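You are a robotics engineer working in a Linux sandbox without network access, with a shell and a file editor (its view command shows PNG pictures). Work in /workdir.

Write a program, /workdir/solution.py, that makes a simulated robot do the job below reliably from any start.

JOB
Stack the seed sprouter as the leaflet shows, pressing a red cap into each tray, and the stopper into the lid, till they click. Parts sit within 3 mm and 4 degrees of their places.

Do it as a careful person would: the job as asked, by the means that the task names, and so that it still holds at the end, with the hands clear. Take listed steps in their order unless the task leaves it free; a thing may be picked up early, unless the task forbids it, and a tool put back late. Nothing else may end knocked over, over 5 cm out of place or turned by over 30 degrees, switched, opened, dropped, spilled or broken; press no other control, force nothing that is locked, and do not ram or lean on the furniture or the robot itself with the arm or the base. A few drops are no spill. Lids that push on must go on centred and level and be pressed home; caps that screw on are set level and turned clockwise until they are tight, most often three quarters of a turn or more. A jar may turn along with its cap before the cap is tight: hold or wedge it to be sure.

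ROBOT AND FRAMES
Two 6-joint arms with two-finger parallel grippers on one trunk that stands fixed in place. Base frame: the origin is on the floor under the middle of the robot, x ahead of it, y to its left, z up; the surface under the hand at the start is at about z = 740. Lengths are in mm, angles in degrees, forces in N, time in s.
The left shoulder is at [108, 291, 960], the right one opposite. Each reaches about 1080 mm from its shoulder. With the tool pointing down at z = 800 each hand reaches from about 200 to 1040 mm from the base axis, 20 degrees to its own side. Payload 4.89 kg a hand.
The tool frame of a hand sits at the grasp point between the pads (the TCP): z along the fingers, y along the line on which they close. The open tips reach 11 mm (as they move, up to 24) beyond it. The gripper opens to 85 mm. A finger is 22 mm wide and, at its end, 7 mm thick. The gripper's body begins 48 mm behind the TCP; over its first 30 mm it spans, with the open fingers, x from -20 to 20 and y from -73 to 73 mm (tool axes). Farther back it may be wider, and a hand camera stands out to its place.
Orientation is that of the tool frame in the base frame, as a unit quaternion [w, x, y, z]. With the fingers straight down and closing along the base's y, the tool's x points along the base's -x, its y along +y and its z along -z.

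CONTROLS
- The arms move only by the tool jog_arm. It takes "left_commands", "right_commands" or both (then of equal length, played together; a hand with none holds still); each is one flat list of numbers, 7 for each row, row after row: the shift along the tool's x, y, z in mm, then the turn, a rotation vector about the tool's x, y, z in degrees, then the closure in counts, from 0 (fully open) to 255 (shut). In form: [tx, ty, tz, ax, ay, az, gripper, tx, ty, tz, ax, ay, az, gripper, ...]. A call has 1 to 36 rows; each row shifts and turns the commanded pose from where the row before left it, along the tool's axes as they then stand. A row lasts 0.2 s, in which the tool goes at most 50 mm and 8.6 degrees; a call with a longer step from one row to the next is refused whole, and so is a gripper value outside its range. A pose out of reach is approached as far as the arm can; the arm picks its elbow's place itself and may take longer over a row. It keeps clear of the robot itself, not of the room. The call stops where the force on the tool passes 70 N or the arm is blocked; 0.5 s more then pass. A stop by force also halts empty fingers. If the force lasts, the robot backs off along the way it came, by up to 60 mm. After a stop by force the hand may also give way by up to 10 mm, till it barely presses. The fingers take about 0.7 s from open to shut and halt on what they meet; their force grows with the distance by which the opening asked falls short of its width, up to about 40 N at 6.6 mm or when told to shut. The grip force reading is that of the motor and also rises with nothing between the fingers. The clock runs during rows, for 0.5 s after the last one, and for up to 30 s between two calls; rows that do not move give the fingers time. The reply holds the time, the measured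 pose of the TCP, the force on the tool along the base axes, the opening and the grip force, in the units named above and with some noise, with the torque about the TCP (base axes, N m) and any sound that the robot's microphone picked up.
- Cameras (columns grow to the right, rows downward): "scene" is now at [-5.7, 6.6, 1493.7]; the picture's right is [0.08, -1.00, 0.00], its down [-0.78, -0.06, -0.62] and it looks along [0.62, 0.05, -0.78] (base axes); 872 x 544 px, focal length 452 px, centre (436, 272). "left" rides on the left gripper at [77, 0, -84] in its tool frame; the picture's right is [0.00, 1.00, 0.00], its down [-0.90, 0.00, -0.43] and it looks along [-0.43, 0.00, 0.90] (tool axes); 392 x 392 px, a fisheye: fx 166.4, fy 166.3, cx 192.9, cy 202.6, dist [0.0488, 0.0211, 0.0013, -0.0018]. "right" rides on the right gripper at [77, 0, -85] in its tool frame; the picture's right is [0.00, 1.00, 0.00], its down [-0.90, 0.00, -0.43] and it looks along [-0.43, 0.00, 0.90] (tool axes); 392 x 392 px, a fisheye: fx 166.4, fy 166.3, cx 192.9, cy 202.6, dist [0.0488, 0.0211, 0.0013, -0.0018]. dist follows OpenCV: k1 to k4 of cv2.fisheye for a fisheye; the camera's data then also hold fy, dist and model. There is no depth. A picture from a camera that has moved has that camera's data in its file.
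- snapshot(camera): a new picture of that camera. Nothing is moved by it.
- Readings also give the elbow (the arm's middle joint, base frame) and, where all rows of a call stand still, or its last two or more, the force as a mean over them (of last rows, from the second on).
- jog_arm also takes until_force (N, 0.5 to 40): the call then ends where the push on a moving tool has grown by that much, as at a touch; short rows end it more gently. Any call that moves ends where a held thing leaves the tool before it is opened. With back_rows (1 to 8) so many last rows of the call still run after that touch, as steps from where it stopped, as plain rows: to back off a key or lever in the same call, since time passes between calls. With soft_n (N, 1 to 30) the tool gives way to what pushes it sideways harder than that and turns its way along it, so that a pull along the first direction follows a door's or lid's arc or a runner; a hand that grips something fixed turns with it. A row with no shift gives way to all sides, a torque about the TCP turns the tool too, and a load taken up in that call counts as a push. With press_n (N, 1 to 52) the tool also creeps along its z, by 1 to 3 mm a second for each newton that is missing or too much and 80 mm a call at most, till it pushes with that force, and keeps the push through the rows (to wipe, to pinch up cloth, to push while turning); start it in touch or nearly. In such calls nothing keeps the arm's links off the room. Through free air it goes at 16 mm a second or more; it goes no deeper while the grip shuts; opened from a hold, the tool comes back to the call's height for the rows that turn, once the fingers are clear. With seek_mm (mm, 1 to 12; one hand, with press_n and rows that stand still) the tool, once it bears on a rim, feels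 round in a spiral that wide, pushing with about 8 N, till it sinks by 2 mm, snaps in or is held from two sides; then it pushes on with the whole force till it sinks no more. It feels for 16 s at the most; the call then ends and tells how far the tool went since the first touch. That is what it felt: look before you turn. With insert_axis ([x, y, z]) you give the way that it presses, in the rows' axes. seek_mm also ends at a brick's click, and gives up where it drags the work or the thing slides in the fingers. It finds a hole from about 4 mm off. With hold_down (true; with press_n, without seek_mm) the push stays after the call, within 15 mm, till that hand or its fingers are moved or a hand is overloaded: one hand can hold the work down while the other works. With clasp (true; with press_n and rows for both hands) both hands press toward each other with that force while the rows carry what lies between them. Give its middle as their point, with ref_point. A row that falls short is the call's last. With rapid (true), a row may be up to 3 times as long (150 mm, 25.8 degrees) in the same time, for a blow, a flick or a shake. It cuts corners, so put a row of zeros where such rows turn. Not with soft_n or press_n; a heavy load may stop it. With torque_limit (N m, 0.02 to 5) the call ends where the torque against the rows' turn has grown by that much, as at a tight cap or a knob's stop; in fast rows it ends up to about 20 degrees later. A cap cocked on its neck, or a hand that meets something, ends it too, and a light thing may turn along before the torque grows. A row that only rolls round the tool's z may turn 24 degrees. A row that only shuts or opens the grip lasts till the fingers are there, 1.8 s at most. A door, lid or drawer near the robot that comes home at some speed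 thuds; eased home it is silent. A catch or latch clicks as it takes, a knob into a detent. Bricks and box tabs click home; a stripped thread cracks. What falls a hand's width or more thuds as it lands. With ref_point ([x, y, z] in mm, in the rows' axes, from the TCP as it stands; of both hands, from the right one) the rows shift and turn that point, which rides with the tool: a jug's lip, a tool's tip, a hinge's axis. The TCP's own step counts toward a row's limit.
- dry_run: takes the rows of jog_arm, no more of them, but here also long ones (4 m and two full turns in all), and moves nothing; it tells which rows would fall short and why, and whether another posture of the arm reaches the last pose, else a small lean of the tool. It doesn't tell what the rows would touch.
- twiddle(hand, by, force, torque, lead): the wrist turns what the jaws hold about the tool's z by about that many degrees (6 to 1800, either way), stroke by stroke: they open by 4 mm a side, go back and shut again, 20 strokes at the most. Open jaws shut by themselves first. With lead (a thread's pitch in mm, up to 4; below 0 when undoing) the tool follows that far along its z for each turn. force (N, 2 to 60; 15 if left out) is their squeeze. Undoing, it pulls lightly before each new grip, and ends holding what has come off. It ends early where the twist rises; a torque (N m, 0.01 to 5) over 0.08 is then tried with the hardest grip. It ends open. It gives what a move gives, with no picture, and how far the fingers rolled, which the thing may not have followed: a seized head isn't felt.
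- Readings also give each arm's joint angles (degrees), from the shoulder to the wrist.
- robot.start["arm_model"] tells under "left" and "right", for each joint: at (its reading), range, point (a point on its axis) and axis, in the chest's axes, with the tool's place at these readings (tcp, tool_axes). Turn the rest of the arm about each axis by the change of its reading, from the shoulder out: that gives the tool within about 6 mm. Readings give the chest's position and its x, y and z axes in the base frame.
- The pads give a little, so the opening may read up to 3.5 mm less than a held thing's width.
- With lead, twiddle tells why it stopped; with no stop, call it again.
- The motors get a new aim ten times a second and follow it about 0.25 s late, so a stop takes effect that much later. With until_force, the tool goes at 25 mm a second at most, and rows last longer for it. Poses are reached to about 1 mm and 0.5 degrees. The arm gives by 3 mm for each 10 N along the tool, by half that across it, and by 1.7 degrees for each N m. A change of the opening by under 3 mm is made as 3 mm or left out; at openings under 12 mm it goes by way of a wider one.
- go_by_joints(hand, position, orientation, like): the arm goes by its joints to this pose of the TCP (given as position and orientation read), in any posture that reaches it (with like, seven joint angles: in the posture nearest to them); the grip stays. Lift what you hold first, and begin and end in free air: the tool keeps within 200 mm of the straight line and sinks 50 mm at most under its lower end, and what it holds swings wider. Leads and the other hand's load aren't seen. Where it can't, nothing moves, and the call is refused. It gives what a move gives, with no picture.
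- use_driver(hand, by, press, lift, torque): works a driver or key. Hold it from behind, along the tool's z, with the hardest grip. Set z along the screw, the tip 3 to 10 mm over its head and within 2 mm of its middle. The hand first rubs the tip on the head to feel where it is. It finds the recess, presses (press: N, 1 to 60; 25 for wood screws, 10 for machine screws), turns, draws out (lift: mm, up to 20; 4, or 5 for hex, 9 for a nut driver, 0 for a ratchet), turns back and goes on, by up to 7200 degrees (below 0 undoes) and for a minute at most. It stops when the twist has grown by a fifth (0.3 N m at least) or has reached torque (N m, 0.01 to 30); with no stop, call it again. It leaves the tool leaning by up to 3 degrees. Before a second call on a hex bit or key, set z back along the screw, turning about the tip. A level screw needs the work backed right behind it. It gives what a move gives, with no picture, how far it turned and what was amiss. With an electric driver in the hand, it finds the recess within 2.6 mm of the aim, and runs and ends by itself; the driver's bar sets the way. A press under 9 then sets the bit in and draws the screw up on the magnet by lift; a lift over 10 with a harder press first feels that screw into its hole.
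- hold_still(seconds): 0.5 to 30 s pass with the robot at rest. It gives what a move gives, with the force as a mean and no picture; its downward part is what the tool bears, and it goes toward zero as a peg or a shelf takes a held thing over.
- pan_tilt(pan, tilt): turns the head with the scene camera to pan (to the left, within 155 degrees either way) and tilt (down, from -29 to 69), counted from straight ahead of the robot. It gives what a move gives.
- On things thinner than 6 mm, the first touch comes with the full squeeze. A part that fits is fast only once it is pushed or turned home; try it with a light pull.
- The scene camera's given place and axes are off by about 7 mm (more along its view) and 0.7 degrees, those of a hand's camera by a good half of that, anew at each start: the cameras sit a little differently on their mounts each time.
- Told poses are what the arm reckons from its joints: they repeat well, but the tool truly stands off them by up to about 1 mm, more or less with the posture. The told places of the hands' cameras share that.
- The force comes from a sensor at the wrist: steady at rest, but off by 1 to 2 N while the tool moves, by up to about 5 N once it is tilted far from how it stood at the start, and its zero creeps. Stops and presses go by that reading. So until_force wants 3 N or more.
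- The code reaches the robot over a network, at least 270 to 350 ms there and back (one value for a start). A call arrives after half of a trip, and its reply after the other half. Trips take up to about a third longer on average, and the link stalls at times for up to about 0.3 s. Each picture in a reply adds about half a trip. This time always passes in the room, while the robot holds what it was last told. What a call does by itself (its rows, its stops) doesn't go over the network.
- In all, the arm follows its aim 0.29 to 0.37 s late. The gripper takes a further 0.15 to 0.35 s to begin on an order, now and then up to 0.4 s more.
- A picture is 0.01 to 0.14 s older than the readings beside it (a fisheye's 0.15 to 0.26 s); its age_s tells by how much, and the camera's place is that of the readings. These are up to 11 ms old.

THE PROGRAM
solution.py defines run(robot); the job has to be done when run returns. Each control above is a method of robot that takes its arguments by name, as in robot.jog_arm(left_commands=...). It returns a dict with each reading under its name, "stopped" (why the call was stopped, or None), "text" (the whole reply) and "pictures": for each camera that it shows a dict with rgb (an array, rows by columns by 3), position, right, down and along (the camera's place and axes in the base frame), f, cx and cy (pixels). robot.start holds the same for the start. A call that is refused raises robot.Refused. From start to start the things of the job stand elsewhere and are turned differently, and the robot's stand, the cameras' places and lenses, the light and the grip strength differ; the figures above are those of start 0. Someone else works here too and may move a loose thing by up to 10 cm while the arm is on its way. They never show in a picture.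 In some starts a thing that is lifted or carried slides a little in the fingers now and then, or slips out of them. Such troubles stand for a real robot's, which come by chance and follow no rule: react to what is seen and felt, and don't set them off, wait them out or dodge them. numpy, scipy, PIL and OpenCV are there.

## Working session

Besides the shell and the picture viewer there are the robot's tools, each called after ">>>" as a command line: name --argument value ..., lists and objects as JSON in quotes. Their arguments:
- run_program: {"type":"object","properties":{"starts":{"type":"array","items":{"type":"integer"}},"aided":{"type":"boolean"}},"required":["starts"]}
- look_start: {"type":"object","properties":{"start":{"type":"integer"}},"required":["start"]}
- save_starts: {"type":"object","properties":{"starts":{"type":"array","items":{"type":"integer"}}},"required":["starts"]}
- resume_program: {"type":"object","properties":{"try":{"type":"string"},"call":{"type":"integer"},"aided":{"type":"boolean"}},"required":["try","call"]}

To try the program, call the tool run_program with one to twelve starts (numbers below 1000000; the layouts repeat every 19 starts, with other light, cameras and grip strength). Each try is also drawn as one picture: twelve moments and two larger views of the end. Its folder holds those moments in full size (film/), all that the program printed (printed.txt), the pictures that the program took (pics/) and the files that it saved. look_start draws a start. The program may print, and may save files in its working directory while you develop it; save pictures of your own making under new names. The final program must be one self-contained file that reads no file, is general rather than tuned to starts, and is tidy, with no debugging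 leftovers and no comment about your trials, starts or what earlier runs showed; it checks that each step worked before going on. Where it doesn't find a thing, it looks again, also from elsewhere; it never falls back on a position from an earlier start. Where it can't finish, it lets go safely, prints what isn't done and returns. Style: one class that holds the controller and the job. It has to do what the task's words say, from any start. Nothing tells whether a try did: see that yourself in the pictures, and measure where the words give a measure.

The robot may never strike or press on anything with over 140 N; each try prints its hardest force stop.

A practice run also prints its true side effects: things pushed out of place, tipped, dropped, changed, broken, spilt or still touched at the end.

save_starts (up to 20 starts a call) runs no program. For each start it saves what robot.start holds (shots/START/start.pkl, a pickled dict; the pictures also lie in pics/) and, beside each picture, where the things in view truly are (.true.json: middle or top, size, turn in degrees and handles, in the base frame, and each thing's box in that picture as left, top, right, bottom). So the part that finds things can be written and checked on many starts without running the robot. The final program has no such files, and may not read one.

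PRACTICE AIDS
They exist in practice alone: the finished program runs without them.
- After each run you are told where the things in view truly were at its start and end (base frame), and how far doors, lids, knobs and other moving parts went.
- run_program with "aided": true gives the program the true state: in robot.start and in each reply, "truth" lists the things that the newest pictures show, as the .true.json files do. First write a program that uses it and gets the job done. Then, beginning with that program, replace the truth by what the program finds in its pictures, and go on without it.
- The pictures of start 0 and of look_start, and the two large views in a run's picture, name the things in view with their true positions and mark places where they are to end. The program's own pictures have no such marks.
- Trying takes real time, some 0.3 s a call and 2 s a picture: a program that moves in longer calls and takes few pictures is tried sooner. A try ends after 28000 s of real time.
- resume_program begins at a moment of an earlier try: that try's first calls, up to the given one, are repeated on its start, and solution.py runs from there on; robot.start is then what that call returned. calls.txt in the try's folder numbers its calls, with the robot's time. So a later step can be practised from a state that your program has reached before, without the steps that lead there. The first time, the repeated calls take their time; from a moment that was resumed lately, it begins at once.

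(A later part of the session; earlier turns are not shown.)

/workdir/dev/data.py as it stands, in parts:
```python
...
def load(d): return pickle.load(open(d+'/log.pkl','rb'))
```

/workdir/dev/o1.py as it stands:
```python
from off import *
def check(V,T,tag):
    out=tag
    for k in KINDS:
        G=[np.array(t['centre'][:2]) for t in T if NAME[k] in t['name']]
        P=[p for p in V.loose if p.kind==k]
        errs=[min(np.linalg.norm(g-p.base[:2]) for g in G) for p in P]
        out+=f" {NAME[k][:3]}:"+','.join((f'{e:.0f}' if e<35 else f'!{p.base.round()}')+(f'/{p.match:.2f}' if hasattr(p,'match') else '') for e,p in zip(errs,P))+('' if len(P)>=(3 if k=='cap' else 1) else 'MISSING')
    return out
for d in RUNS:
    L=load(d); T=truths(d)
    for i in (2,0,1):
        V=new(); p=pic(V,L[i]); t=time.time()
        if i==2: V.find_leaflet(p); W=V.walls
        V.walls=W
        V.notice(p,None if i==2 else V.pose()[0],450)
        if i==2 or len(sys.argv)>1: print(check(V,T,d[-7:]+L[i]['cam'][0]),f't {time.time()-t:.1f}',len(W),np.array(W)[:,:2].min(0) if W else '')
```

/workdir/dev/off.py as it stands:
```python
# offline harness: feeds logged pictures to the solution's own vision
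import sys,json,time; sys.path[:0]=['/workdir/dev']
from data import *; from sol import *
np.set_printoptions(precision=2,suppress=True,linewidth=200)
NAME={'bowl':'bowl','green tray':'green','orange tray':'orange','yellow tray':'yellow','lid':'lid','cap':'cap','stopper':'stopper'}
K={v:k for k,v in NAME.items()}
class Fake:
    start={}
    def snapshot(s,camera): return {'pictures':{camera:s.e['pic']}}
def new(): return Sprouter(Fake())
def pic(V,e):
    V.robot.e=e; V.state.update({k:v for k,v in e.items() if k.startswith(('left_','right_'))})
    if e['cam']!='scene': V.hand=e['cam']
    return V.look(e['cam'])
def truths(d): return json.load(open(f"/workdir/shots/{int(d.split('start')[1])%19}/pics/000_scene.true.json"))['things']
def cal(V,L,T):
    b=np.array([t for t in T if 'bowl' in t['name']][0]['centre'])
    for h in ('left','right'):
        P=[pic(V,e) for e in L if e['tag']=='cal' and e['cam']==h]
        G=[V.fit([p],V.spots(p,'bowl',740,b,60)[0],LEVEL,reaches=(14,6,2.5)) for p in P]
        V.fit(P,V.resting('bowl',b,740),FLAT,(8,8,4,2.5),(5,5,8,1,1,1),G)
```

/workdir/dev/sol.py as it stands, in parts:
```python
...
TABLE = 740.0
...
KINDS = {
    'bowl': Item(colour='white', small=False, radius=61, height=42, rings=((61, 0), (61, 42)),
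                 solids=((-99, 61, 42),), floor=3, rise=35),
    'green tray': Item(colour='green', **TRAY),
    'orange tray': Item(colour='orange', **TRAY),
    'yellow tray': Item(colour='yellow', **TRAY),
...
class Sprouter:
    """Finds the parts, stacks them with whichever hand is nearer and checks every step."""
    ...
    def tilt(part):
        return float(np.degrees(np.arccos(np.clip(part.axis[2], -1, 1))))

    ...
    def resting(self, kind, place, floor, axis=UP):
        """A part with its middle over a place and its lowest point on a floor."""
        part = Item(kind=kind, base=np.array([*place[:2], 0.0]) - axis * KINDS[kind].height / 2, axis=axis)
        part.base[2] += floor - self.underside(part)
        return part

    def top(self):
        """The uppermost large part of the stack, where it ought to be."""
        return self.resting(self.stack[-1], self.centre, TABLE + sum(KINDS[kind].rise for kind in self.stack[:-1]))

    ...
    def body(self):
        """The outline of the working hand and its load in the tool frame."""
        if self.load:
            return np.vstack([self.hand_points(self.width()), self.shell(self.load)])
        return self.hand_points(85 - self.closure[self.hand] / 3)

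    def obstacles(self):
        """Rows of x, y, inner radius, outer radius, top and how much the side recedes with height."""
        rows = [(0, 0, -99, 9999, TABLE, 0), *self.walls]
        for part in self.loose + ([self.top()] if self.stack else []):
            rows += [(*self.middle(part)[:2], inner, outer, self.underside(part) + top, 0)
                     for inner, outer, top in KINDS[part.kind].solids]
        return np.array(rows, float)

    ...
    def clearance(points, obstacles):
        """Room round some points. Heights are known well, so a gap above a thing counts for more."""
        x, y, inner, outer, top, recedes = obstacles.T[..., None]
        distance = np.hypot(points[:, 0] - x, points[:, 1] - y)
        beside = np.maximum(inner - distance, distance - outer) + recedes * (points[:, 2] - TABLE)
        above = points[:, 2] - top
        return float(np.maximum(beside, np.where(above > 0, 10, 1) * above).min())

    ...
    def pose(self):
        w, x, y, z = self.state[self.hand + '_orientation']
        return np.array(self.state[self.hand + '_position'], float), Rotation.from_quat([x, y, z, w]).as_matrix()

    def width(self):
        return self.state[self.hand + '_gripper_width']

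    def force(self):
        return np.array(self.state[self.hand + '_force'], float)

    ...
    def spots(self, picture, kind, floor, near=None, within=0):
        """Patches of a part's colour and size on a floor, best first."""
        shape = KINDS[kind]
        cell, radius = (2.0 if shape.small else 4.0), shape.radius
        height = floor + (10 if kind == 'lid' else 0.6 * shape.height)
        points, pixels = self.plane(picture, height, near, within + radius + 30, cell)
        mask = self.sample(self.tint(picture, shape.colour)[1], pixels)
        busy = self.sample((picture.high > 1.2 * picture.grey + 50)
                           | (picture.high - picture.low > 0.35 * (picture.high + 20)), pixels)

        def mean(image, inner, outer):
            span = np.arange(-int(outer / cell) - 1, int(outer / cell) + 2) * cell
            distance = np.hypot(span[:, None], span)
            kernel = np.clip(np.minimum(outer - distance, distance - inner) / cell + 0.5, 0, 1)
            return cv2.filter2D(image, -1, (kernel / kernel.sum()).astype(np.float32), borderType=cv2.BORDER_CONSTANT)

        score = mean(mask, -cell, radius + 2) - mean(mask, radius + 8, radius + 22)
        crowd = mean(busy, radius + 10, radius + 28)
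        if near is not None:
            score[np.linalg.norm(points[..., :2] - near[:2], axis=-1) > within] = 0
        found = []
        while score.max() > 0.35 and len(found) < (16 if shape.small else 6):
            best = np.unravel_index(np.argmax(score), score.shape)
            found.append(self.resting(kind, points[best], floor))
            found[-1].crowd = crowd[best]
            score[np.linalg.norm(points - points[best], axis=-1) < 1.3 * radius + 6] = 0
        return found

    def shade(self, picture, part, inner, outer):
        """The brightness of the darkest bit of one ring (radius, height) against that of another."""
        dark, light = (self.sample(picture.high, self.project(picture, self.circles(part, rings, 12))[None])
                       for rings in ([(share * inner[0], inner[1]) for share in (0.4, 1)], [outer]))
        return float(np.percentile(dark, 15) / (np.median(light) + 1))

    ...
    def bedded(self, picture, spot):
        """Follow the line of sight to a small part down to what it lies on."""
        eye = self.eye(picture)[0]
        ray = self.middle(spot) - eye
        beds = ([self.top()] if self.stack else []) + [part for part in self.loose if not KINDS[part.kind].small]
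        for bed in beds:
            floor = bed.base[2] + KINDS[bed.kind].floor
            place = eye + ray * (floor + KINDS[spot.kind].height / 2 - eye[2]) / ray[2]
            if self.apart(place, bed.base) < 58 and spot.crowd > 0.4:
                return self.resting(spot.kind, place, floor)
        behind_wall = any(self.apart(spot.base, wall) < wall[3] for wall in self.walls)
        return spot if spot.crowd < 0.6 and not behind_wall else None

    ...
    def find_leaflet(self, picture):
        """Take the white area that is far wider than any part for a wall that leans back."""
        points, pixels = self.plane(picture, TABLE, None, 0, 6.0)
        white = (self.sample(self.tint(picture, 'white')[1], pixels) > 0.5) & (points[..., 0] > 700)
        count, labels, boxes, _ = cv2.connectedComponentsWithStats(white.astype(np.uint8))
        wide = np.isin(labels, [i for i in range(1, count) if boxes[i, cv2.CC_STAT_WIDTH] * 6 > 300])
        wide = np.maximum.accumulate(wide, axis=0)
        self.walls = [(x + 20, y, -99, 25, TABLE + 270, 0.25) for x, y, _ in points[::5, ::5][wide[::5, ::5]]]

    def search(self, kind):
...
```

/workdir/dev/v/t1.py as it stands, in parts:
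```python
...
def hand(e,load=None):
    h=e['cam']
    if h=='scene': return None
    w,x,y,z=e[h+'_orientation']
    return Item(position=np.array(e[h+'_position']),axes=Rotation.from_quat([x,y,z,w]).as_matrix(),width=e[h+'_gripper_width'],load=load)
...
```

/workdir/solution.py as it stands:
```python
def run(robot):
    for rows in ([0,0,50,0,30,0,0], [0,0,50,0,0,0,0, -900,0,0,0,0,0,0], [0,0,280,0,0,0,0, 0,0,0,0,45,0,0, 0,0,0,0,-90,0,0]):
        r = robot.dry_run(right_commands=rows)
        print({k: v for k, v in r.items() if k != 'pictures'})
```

```bash
cd /workdir && python3 - <<'E'
s=open('dev/sol.py').read()
a=s.index("        found = []\n        while score.max() > 0.35"); b=s.index("    def shade(")
s=s[:a]+'''        count, labels = cv2.connectedComponents((score > 0.35).astype(np.uint8))
        found = []
        for label in range(1, count):
            peak = (labels == label) & (score > score[labels == label].max() - 0.1)
            found.append(self.resting(kind, points[peak].mean(0), floor))
            found[-1].score, found[-1].crowd = score[peak].max(), crowd[peak].mean()
        return sorted(found, key=lambda spot: spot.crowd - spot.score)[:20 if shape.small else 5]

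'''+s[b:]
s=s.replace("return spot if spot.crowd < 0.6 and not behind_wall else None","return spot if spot.score - 0.7 * spot.crowd > 0.45 and not behind_wall else None")
s=s.replace("""        wide = np.maximum.accumulate(wide, axis=0)
        self.walls = [(x + 20, y, -99, 25, TABLE + 270, 0.25) for x, y, _ in points[::5, ::5][wide[::5, ::5]]]
""","""        foot = [points[np.argmax(wide[:, i]), i] for i in range(0, wide.shape[1], 4) if wide[:, i].any()]
        self.walls = [(x + back, y, -99, 30, TABLE + 270, 0.25) for x, y, _ in foot for back in range(25, 300, 45)]
""")
open('dev/sol.py','w').write(s)
E
python3 dev/o1.py all | cut -c1-200
```

```text
_start3s bow:4/0.89 gre:6/0.89 ora:6/0.91 yel:7/0.95 lid:5/0.94 cap:4,7,7 sto:3 t 1.0 147 [ 873. -380.]
_start3l bow:3/0.84 gre:5/0.87 ora:5/0.95 yel:2/0.94 lid:MISSING cap:6,6,3 sto:2 t 0.5 147 [ 873. -380.]
_start3r bow:11/0.86 gre:12/0.81 ora:9/0.95 yel:MISSING lid:7/0.99 cap:8,11,33 sto:MISSING t 0.7 147 [ 873. -380.]
_start1s bow:17/0.73 gre:10/0.85 ora:23/0.92 yel:21/0.94 lid:17/0.98 cap:14,16,22 sto:18 t 0.9 140 [ 951. -428.]
_start1l bow:11/0.78 gre:6/0.89 ora:MISSING yel:8/0.96 lid:MISSING cap:8,6MISSING sto:4 t 0.6 140 [ 951. -428.]
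_start1r bow:9/0.89 gre:11/0.88 ora:7/0.90 yel:11/0.95 lid:7/0.98 cap:7,9,12 sto:MISSING t 0.8 140 [ 951. -428.]
_start2s bow:11/0.74 gre:9/0.86 ora:9/0.92 yel:12/0.92 lid:12/0.94 cap:11,12,15 sto:13 t 1.0 140 [ 969. -212.]
_start2l bow:13/0.65 gre:12/0.90 ora:16/0.91 yel:8/0.91 lid:MISSING cap:12MISSING sto:14 t 0.6 140 [ 969. -212.]
_start2r bow:11/0.84 gre:14/0.89 ora:9/0.93 yel:MISSING lid:2/0.99 cap:6,13MISSING sto:MISSING t 0.7 140 [ 969. -212.]
start10s bow:9/0.77 gre:9/0.87 ora:9/0.94 yel:13/0.94 lid:4/0.97 cap:4,6,10 sto:13 t 0.8 154 [ 867. -452.]
start10l bow:2/0.66 gre:2/0.88 ora:4/0.94 yel:3/0.96 lid:MISSING cap:3,3MISSING sto:2 t 0.5 154 [ 867. -452.]
start10r bow:6/0.87 gre:MISSING ora:8/0.96 yel:MISSING lid:7/0.99 cap:5,6,7 sto:MISSING t 0.5 154 [ 867. -452.]
start11s bow:11/0.75 gre:9/0.80 ora:12/0.94 yel:13/0.92 lid:9/0.95 cap:7,7,12 sto:11 t 0.9 140 [ 873. -620.]
start11l bow:6/0.72 gre:3/0.84 ora:8/0.96 yel:8/0.94 lid:MISSING cap:MISSING sto:5 t 0.6 140 [ 873. -620.]
start11r bow:5/0.96 gre:9/0.91 ora:8/0.95 yel:10/0.97 lid:2/0.96 cap:3,2,9 sto:7 t 0.6 140 [ 873. -620.]
_start4s bow:14/0.71 gre:14/0.83 ora:14/0.92 yel:17/0.92 lid:18/0.94 cap:16,15,13 sto:15 t 1.0 147 [ 867. -524.]
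_start4l bow:9/0.77 gre:11/0.89 ora:MISSING yel:5/0.94 lid:MISSING cap:8MISSING sto:6 t 0.5 147 [ 867. -524.]
_start4r bow:3/0.90 gre:3/0.95 ora:2/0.95 yel:MISSING lid:2/0.97 cap:2,1,3 sto:MISSING t 0.6 147 [ 867. -524.]
_start5s bow:13/0.94 gre:9/0.84 ora:16/0.94 yel:8/0.95 lid:18/0.96 cap:16,13,12 sto:12 t 1.0 133 [1011. -284.]
_start5l bow:1/0.75 gre:1/0.91 ora:6/0.99 yel:3/0.94 lid:MISSING cap:2,3,2 sto:2 t 0.5 133 [1011. -284.]
_start5r bow:7/0.79 gre:MISSING ora:7/0.94 yel:MISSING lid:3/0.97 cap:5,8,21 sto:7 t 0.7 133 [1011. -284.]
_start6s bow:11/0.71 gre:6/0.86 ora:12/0.69 yel:9/0.92 lid:9/0.96 cap:8,7,7 sto:11 t 0.9 126 [1047. -404.]
_start6l bow:4/0.65 gre:5/0.87 ora:MISSING yel:6/0.88 lid:MISSING cap:6,2MISSING sto:4 t 0.5 126 [1047. -404.]
_start6r bow:1/0.85 gre:MISSING ora:6/0.74 yel:MISSING lid:4/0.98 cap:4,4MISSING sto:MISSING t 0.4 126 [1047. -404.]
_start7s bow:6/0.75 gre:4/0.90 ora:9/0.93 yel:6/0.93 lid:11/0.93 cap:6,11,10 sto:5 t 0.8 147 [ 921. -500.]
_start7l bow:3/0.67 gre:4/0.87 ora:MISSING yel:3/0.94 lid:MISSING cap:4MISSING sto:2 t 0.5 147 [ 921. -500.]
_start7r bow:9/0.87 gre:MISSING ora:7/0.83 yel:MISSING lid:4/0.96 cap:4,5,8 sto:8 t 0.6 147 [ 921. -500.]
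_start8s bow:17/0.82 gre:12/0.86 ora:23/0.91 yel:20/0.94 lid:14/0.97 cap:19,21,19 sto:19 t 0.8 147 [ 873. -476.]
_start8l bow:4/0.76 gre:3/0.95 ora:5/0.96 yel:3/0.92 lid:6/0.98 cap:4MISSING sto:4 t 0.4 147 [ 873. -476.]
_start8r bow:11/0.90 gre:MISSING ora:10/0.97 yel:18/0.96 lid:8/0.98 cap:6,6,11 sto:MISSING t 0.4 147 [ 873. -476.]
_start9s bow:8/0.79 gre:7/0.86 ora:9/0.93 yel:10/0.94 lid:8/0.96 cap:8,8,9 sto:8 t 0.7 147 [ 849. -284.]
_start9l bow:14/0.77 gre:12/0.92 ora:MISSING yel:12/0.92 lid:MISSING cap:14,12MISSING sto:10 t 0.4 147 [ 849. -284.]
_start9r bow:2/0.96 gre:MISSING ora:0/0.94 yel:MISSING lid:MISSING cap:1,1,8 sto:MISSING t 0.4 147 [ 849. -284.]
```

```bash
cd /workdir && cat > dev/trace.py <<'E'


import pickle, traceback
np.set_printoptions(precision=1, suppress=True, linewidth=200)
LOG = open('log.txt', 'w', buffering=1)
def say(*a): print(*a, file=LOG)
def brief(v):
    if isinstance(v, Item):
        if hasattr(v, 'raw'): return 'pic'
        return f"<{v.kind} {v.base} ax {np.round(v.axis, 2).tolist()} m {getattr(v, 'match', 0):.2f}>"
    if isinstance(v, np.ndarray) and v.shape == (3, 3):
        return f"R(yaw {np.degrees(np.arctan2(-v[0, 1], v[1, 1])):.0f} lean {np.degrees(np.arcsin(-v[2, 0])):.0f})"
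    if isinstance(v, (tuple, list)): return '(' + ', '.join(brief(x) for x in v) + ')'
    if isinstance(v, float): return f'{v:.2f}'
    return str(v)
class Traced(Sprouter):
    def __init__(s, robot):
        super().__init__(robot); s.log = []; s.tag = ['start']; s.truth = {}
    def call(s, control, **k):
        r = super().call(control, **k)
        if r.get('heard'): say('   HEARD', r['heard'], s.state['t'], s.tag[-1])
        if r.get('stopped') and 'changed by' not in r['stopped']: say('   STOP', r['stopped'][:160])
        if control == 'snapshot':
            s.log.append(dict(tag='/'.join(s.tag[1:]) + ' ' + (s.todo or ['-'])[0], cam=k['camera'], pic=r['pictures'][k['camera']], truth=r.get('truth'), mount=s.mount[k['camera']].copy(), load=s.load and dict(vars(s.load)), stack=list(s.stack), centre=s.centre, **{q: s.state[q] for q in s.state if q.startswith(('left_', 'right_'))}))
        if s.tag[-1] == 'press' and control == 'jog_arm': say('      p', s.pose()[0], s.force())
        return r
    def true(s, kind, near):
        T = [t for t in s.state.get('truth') or [] if kind.split()[0] in t['name']]
        if not T: return 'true ?'
        t = min(T, key=lambda t: np.linalg.norm(np.array(t['centre']) - near))
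        return f"true {t['centre']} tilt {t['tilt']} {t['foot_top_z']}"
    def save(s): pickle.dump(s.log, open('log.pkl', 'wb'))
def wrap(name):
    f = getattr(Sprouter, name)
    def g(s, *a, **k):
        own = name not in ('touch', 'stands', 'closed_end', 'aim', 'check_load')
        if own: s.tag.append(name)
        try: r = f(s, *a, **k)
        except RuntimeError as e:
            say(f"{s.state['t']:6.1f} {name} RAISED {e}"); raise
        finally:
            if own: s.tag.pop()
        extra = ''
        if name in ('locate', 'examine'): extra = s.true(r.kind, r.base)
        if name == 'stands': extra = f'shade {s.shade(a[0], a[1], *[(x * KINDS[a[1].kind].radius, KINDS[a[1].kind].height) for x in (0.55, 0.7)]):.2f}'
        if name == 'touch': extra = f'at {s.pose()[0]} F {s.force()}'
        if name == 'calibrate': extra = f'{s.mount[s.hand]} {s.centre}'
        if name in ('sight_stack', 'check_top', 'press_home'): extra = f'centre {s.centre} ' + s.true(s.stack[-1], s.top().base)
        if name in ('pick', 'check_load'):
            p, R = s.pose(); extra = f'w {s.width()} load {brief(s.load)} is {p + R @ s.load.base} ' + s.true(s.load.kind, p)
        if name == 'choose_grasp': extra = f'clear {s.clearance(r[0] + s.body() @ r[1].T, s.obstacles()):.0f}'
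        say(f"{s.state['t']:6.1f} #{len(s.log) - 1} {s.hand[0]} {name}{brief(a)} -> {brief(r)} {extra}")
        return r
    setattr(Traced, name, g)
for n in 'calibrate search locate examine closed_end stands choose_grasp pick touch set_aside aim check_load sight_stack put_in press press_home check_top recover'.split(): wrap(n)
_fit = Sprouter.fit
def fit(s, pictures, part, play, *a, **k):
    r = _fit(s, pictures, part, play, *a, **k)
    if len(pictures) > 1 and s.tag[-1] in ('check_top', 'calibrate', 'examine'): say('      fit', len(pictures), brief(r), f'tilt {s.tilt(r):.1f}')
    return r
Traced.fit = fit
def run(robot):
    s = Traced(robot)
    try: s.run()
    finally: s.save()
E
cat dev/sol.py dev/trace.py > solution.py; python3 -c "import ast;ast.parse(open('solution.py').read())"
```

```text
(no output)
```

>>> run_program --starts '[0,12]' --aided true

```text
start 0: the program ran to its end; ended at 535 s after 297 calls; force stops 0; side effects: none; picture: runs/016_start0/film.png
truly, at the start (base frame, mm): green seed tray middle [657.0, 482.0, 758.0], turned 65.0 degrees; orange seed tray middle [663.0, -57.0, 758.0], turned -24.0 degrees; yellow seed tray middle [770.0, 136.0, 758.0], turned 104.0 degrees; sprouter lid middle [616.0, -274.0, 753.0], turned -153.0 degrees; siphon cap middle [551.0, 327.0, 748.0], turned -44.0 degrees; siphon cap middle [435.0, 235.0, 748.0], turned 62.0 degrees; siphon cap middle [391.0, 51.0, 748.0], turned 78.0 degrees; vent stopper middle [762.0, 276.0, 750.0], turned 114.0 degrees; sprouter bowl middle [580.0, 100.0, 761.0], turned -90.0 degrees
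truly, at the end (base frame, mm): green seed tray middle [581.0, 101.0, 793.0], turned 64.0 degrees; orange seed tray middle [581.0, 102.0, 822.0], turned -23.0 degrees; yellow seed tray middle [581.0, 102.0, 851.0], turned 103.0 degrees; sprouter lid middle [581.0, 102.0, 876.0], turned -153.0 degrees; vent stopper middle [581.0, 102.0, 892.0], turned 112.0 degrees
Trying again: the lid does not sit level
The sprouter is stacked.

start 12: the program ran to its end; ended at 530 s after 288 calls; force stops 0; side effects: none; picture: runs/016_start12/film.png
truly, at the start (base frame, mm): green seed tray middle [498.0, 449.0, 758.0], turned 149.0 degrees; orange seed tray middle [649.0, -47.0, 758.0], turned -165.0 degrees; yellow seed tray middle [680.0, 321.0, 758.0], turned 4.0 degrees; sprouter lid middle [577.0, -248.0, 753.0], turned 112.0 degrees; siphon cap middle [796.0, 33.0, 748.0], turned 130.0 degrees; siphon cap middle [381.0, -66.0, 748.0], turned -161.0 degrees; siphon cap middle [481.0, 135.0, 748.0], turned -33.0 degrees; vent stopper middle [573.0, 290.0, 750.0], turned -61.0 degrees; sprouter bowl middle [580.0, 150.0, 761.0], turned -90.0 degrees
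truly, at the end (base frame, mm): green seed tray middle [577.0, 151.0, 793.0], turned 156.0 degrees; orange seed tray middle [578.0, 152.0, 822.0], turned -142.0 degrees; yellow seed tray middle [579.0, 151.0, 851.0], turned 38.0 degrees; sprouter lid middle [580.0, 151.0, 876.0], turned 112.0 degrees; vent stopper middle [580.0, 151.0, 892.0], turned -59.0 degrees; sprouter bowl middle [577.0, 150.0, 761.0], turned -93.0 degrees
Trying again: the green tray has moved
The sprouter is stacked.
```

```bash
cd /workdir; cut -c1-260 runs/016_start0/log.txt | grep -v "^      p" | head -150 | sed 's/ax \[0.0, 0.0, 1.0\]//g; s/ax \[-*0.0, -*0.0, -1.0\]//g' | awk 'NR<=42 || NR>88'
```

```text
      fit 5 <bowl [581.3 100.8 740. ]  m 0.92> tilt 0.0
  24.9 #5 l calibrate() -> None [-1.4  2.2 -6.6 -0.2  0.3  0.3] [581.3 100.8]
      fit 5 <bowl [580.5 100.2 740. ]  m 0.94> tilt 0.0
  48.4 #10 r calibrate() -> None [ 0.7  0.7 -3.5 -0.2  0.4  0.4] [580.5 100.2]
  55.3 #11 l stands(pic, <green tray [658.7 483.3 740. ]  m 0.88>) -> True shade 1.19
  55.3 #11 l locate(green tray) -> <green tray [658.7 483.3 740. ]  m 0.88> true [657.0, 482.0, 758.0] tilt 0 [740.0, 776.0]
  55.3 #11 l choose_grasp(<green tray [658.7 483.3 740. ]  m 0.88>) -> ([658.7 424.6 780. ], R(yaw -0 lean 0), 0) clear 107
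  66.7 #12 l touch(29.70) -> False at [658.2 424.8 779.9] F [-0.4 -0.5  0.6]
  70.2 #12 l pick(<green tray [658.7 483.3 740. ]  m 0.88>) -> R(yaw -0 lean 0) w 4.1 load <green tray [ 0.  58.7 39.7]  m 0.00> is [658.2 483.2 803.6] true [657.0, 483.0, 822.0] tilt 0 [804.0, 840.0]
  74.0 #13 l sight_stack(R(yaw -0 lean 0)) -> pic centre [581.2 101. ] true [580.0, 100.0, 761.0] tilt 0 [740.0, 782.0]
  74.0 #13 l check_load(pic) -> None w 4.1 load <green tray [ 0.  58.7 39.7]  m 0.00> is [656.  159.5 802.5] true [655.0, 159.0, 820.0] tilt 0 [802.0, 838.0]
  74.0 #13 l aim() -> [581.3 100.8] 
  82.8 #13 l touch(25) -> True at [581.6  42.1 814.7] F [ 0.4 -0.4  0.7]
  90.2 #13 l put_in(R(yaw -0 lean 0)) -> None 
  92.0 #14 l sight_stack(R(yaw -0 lean 0)) -> pic centre [581.9 101.2] true [581.0, 101.0, 793.0] tilt 0 [775.0, 811.0]
      fit 2 <green tray [582.2 101.3 777.5] ax [-0.01, -0.02, 1.0] m 0.91> tilt 0.9
      fit 3 <green tray [582.  101.3 776.6] ax [-0.01, -0.0, 1.0] m 0.80> tilt 0.6
  96.0 #16 l check_top(R(yaw -0 lean 0), None) -> None centre [581.9 101.2] true [581.0, 101.0, 793.0] tilt 0 [775.0, 811.0]
 100.3 #17 l stands(pic, <cap [393.4  51.3 740. ]  m 0.91>) -> True shade 1.02
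 100.3 #17 l locate(cap) -> <cap [393.4  51.3 740. ]  m 0.91> true [391.0, 51.0, 748.0] tilt 0 [740.0, 757.0]
 100.3 #17 l choose_grasp(<cap [393.4  51.3 740. ]  m 0.91>) -> ([393.4  51.3 770. ], R(yaw -0 lean 0), 0) clear 57
 111.9 #18 l touch(30.20) -> False at [392.4  50.8 769. ] F [0.5 0.1 0.2]
 115.6 #18 l pick(<cap [393.4  51.3 740. ]  m 0.91>) -> R(yaw -0 lean 0) w 15.6 load <cap [-0.9  0.  29. ]  m 0.00> is [393.4  51.1 832.9] true [392.0, 51.0, 841.0] tilt 0 [833.0, 850.0]
 118.9 #19 l sight_stack(R(yaw -0 lean 0)) -> pic centre [582.2 101.3] true [581.0, 101.0, 793.0] tilt 0 [775.0, 811.0]
 118.9 #19 l check_load(pic) -> None w 15.6 load <cap [-0.9 -0.  33.6]  m 0.00> is [660.1 101.  829.5] true [658.0, 101.0, 842.0] tilt 1 [834.0, 851.0]
 133.2 #19 l touch(29) -> True at [581.7 101.1 816.5] F [0.1 0.1 1.1]
 136.2 #19 l put_in(R(yaw -0 lean 0)) -> None 
 143.8 #19 l touch(18) -> True at [582.6 100.9 828.7] F [-0.3 -1.3  2.2]
   HEARD snap 148.5 press
   STOP stopped in row 4 (left hand): the held thing left the tool; the commanded pose is now the measured one
 151.5 #19 l press(cap, R(yaw -0 lean 0), 0) -> None 
 153.1 #20 l sight_stack(R(yaw -0 lean 0)) -> pic centre [581.8 101.8] true [581.0, 101.0, 793.0] tilt 0 [775.0, 811.0]
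 153.1 #20 l press_home(cap, R(yaw -0 lean 0), 0) -> pic centre [581.8 101.8] true [581.0, 101.0, 793.0] tilt 0 [775.0, 811.0]
      fit 2 <green tray [582.1 102.  777.4] ax [-0.01, -0.02, 1.0] m 0.89> tilt 1.5
 155.0 #21 l check_top(R(yaw -0 lean 0), pic) -> None centre [581.8 101.8] true [581.0, 101.0, 793.0] tilt 0 [775.0, 811.0]
 163.0 #22 r stands(pic, <orange tray [663.2 -56.6 740. ]  m 0.92>) -> True shade 1.05
 163.0 #22 r locate(orange tray) -> <orange tray [663.2 -56.6 740. ]  m 0.92> true [663.0, -57.0, 758.0] tilt 0 [740.0, 776.0]
 163.0 #22 r choose_grasp(<orange tray [663.2 -56.6 740. ]  m 0.92>) -> ([663.2   2.1 780. ], R(yaw -0 lean 0), 0) clear 27
 176.1 #23 r touch(30.40) -> False at [663.6   1.3 779.3] F [-0.2 -0.2  0. ]
 179.8 #23 r pick(<orange tray [663.2 -56.6 740. ]  m 0.92>) -> R(yaw -0 lean 0) w 4.4 load <orange tray [  0.  -58.7  39.4] ax [-0.01, -0.0, -1.0] m 0.00> is [663.9 -56.9 832.4] true [664.0, -57.0, 850.0] tilt 1 [831.0, 869.0]
 182.0 #24 r sight_stack(R(yaw -0 lean 0)) -> pic centre [581.1 100.9] true [581.0, 101.0, 793.0] tilt 0 [775.0, 811.0]
 182.0 #24 r check_load(pic) -> None w 4.4 load <orange tray [  0.  -58.7  39.4] ax [-0.01, -0.0, -1.0] m 0.00> is [658.5  43.1 832. ] true [659.0, 43.0, 850.0] tilt 1 [831.0, 869.0]
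 357.1 #40 l touch(18) -> True at [581.8 102.7 886.5] F [ 0.6 -0.3  1.6]
   HEARD snap 361.8 press
   STOP stopped in row 4 (left hand): the held thing left the tool; the commanded pose is now the measured one
 364.9 #40 l press(cap, R(yaw -0 lean 0), 2) -> None 
 366.4 #41 l sight_stack(R(yaw -0 lean 0)) -> pic centre [582.4 102.6] true [581.0, 102.0, 851.0] tilt 0 [833.0, 869.0]
 366.4 #41 l press_home(cap, R(yaw -0 lean 0), 2) -> pic centre [582.4 102.6] true [581.0, 102.0, 851.0] tilt 0 [833.0, 869.0]
      fit 2 <yellow tray [582.6 102.8 835.2] ax [-0.01, -0.02, 1.0] m 0.93> tilt 1.2
 368.6 #42 l check_top(R(yaw -0 lean 0), pic) -> None centre [582.4 102.6] true [581.0, 102.0, 851.0] tilt 0 [833.0, 869.0]
 374.6 #43 r stands(pic, <lid [ 616.7 -273.3  740. ]  m 0.98>) -> True shade 0.99
 374.6 #43 r locate(lid) -> <lid [ 616.7 -273.3  740. ]  m 0.98> true [616.0, -274.0, 753.0] tilt 0 [740.0, 767.0]
 374.6 #43 r choose_grasp(<lid [ 616.7 -273.3  740. ]  m 0.98>) -> ([ 616.7 -273.3  778. ], R(yaw -0 lean 0), 0) clear 137
 386.0 #44 r touch(30.20) -> False at [ 617.1 -273.2  777.1] F [-0.9  0.1  0. ]
 390.7 #44 r pick(<lid [ 616.7 -273.3  740. ]  m 0.98>) -> R(yaw -0 lean 0) w 36.0 load <lid [ 0.4  0.  37.2]  m 0.00> is [ 616.7 -273.1  882. ] true [616.0, -273.0, 895.0] tilt 0 [882.0, 909.0]
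 395.1 #45 r sight_stack(R(yaw -0 lean 0)) -> pic centre [581.8 101.9] true [581.0, 102.0, 851.0] tilt 0 [833.0, 869.0]
 395.1 #45 r check_load(pic) -> None w 36.0 load <lid [ 0.4  0.  37.2]  m 0.00> is [657.7 102.6 880.9] true [657.0, 103.0, 894.0] tilt 0 [880.0, 908.0]
 395.1 #45 r aim() -> [581.3 101.3] 
 407.7 #45 r touch(25) -> True at [582.3 101.9 899.3] F [-0.8  0.1  0.6]
 410.6 #45 r put_in(R(yaw -0 lean 0)) -> None 
 412.1 #46 r sight_stack(R(yaw -0 lean 0)) -> pic centre [581.4 102.4] true [581.0, 102.0, 876.0] tilt 0 [862.0, 889.0]
      fit 2 <lid [581.3 102.4 864. ] ax [-0.0, -0.01, 1.0] m 0.96> tilt 0.5
 414.0 #47 r check_top(R(yaw -0 lean 0), None) -> None centre [581.4 102.4] true [581.0, 102.0, 876.0] tilt 0 [862.0, 889.0]
 421.8 #48 l stands(pic, <stopper [763.4 276.9 740. ]  m 0.83>) -> True shade 0.98
 421.8 #48 l locate(stopper) -> <stopper [763.4 276.9 740. ]  m 0.83> true [762.0, 276.0, 750.0] tilt 0 [740.0, 761.0]
 421.8 #48 l choose_grasp(<stopper [763.4 276.9 740. ]  m 0.83>) -> ([763.4 276.9 775. ], R(yaw -0 lean 0), 0) clear 107
 437.2 #49 l touch(30.20) -> False at [763.5 276.2 774. ] F [-0.8 -0.7  0.3]
 441.5 #49 l pick(<stopper [763.4 276.9 740. ]  m 0.83>) -> R(yaw -0 lean 0) w 26.4 load <stopper [ 0.5  0.  34.2]  m 0.00> is [762.9 276.2 910.7] true [762.0, 276.0, 921.0] tilt 0 [910.0, 931.0]
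 444.5 #50 l sight_stack(R(yaw -0 lean 0)) -> pic centre [582.1 103. ] true [581.0, 102.0, 876.0] tilt 0 [862.0, 889.0]
 444.5 #50 l check_load(pic) -> None w 26.4 load <stopper [ 0.5  0.  34.2]  m 0.00> is [658.1 102.5 911.4] true [657.0, 103.0, 922.0] tilt 0 [911.0, 932.0]
 453.4 #50 l touch(26) -> True at [582.6 102.8 916.5] F [-0.4 -1.2  1.5]
 456.3 #50 l put_in(R(yaw -0 lean 0)) -> None 
 466.6 #50 l touch(18) -> True at [582.4 102.6 927.6] F [ 0.2 -1.   1.1]
   HEARD snap 472.7 press
   STOP stopped in row 4 (left hand): the held thing left the tool; the commanded pose is now the measured one
 475.6 #50 l press(stopper, R(yaw -0 lean 0), 3) -> None 
 477.2 #51 l sight_stack(R(yaw -0 lean 0)) -> pic centre [581.9 103.2] true [581.0, 102.0, 876.0] tilt 0 [862.0, 889.0]
 477.2 #51 l press_home(stopper, R(yaw -0 lean 0), 3) -> pic centre [581.9 103.2] true [581.0, 102.0, 876.0] tilt 0 [862.0, 889.0]
      fit 2 <lid [582.  102.9 865.5] ax [-0.0, -0.02, 1.0] m 0.97> tilt 1.1
      fit 3 <lid [581.9 103.1 864.7] ax [-0.01, -0.01, 1.0] m 0.94> tilt 0.5
 481.2 check_top RAISED the lid does not sit level
 487.2 #54 l recover() -> None 
 489.3 #55 l stands(pic, <lid [581.6 102.9 864.7] ax [-0.01, -0.01, 1.0] m 0.96>) -> False shade 0.63
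      fit 3 <lid [582.  103.2 863.3] ax [-0.0, -0.01, 1.0] m 0.94> tilt 0.4
 495.5 #58 l examine(<lid [581.6 102.9 864.7] ax [-0.01, -0.01, 1.0] m 0.96>) -> <lid [582.  103.2 863.3] ax [-0.0, -0.01, 1.0] m 0.94> true [581.0, 102.0, 876.0] tilt 0 [862.0, 889.0]
 495.5 #58 l locate(lid) -> <lid [582.  103.2 863.3] ax [-0.0, -0.01, 1.0] m 0.94> true [581.0, 102.0, 876.0] tilt 0 [862.0, 889.0]
 495.5 #58 l choose_grasp(<lid [582.  103.2 863.3] ax [-0.0, -0.01, 1.0] m 0.94>) -> ([581.9 102.9 901.3], R(yaw 0 lean 0), 0) clear 78
 508.2 #59 l touch(29.40) -> False at [582.3 102.1 900.9] F [-0.8 -0.5  0.5]
 512.2 #59 l pick(<lid [582.  103.2 863.3] ax [-0.0, -0.01, 1.0] m 0.94>) -> R(yaw 0 lean 0) w 36.0 load <lid [ 0.3  0.  37.6]  m 0.00> is [581.5 103.  888.3] true [580.0, 103.0, 901.0] tilt 0 [887.0, 914.0]
 514.1 #60 l sight_stack(R(yaw 0 lean 0)) -> pic centre [582.4 102.4] true [581.0, 102.0, 851.0] tilt 0 [833.0, 869.0]
 514.1 #60 l check_load(pic) -> None w 36.0 load <lid [ 0.3  0.  37.6]  m 0.00> is [659.  102.5 881.6] true [658.0, 103.0, 894.0] tilt 1 [879.0, 909.0]
 514.1 #60 l aim() -> [582.  101.8] 
 525.4 #60 l touch(25) -> True at [582.7 101.6 900.9] F [ 0.1 -0.3 -0.1]
 528.3 #60 l put_in(R(yaw 0 lean 0)) -> None 
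 529.8 #61 l sight_stack(R(yaw 0 lean 0)) -> pic centre [582.3 102.6] true [581.0, 102.0, 876.0] tilt 0 [862.0, 889.0]
      fit 2 <lid [582.5 102.3 864.3] ax [0.0, -0.02, 1.0] m 0.95> tilt 1.2
 531.7 #62 l check_top(R(yaw 0 lean 0), None) -> None centre [582.3 102.6] true [581.0, 102.0, 876.0] tilt 0 [862.0, 889.0]
```

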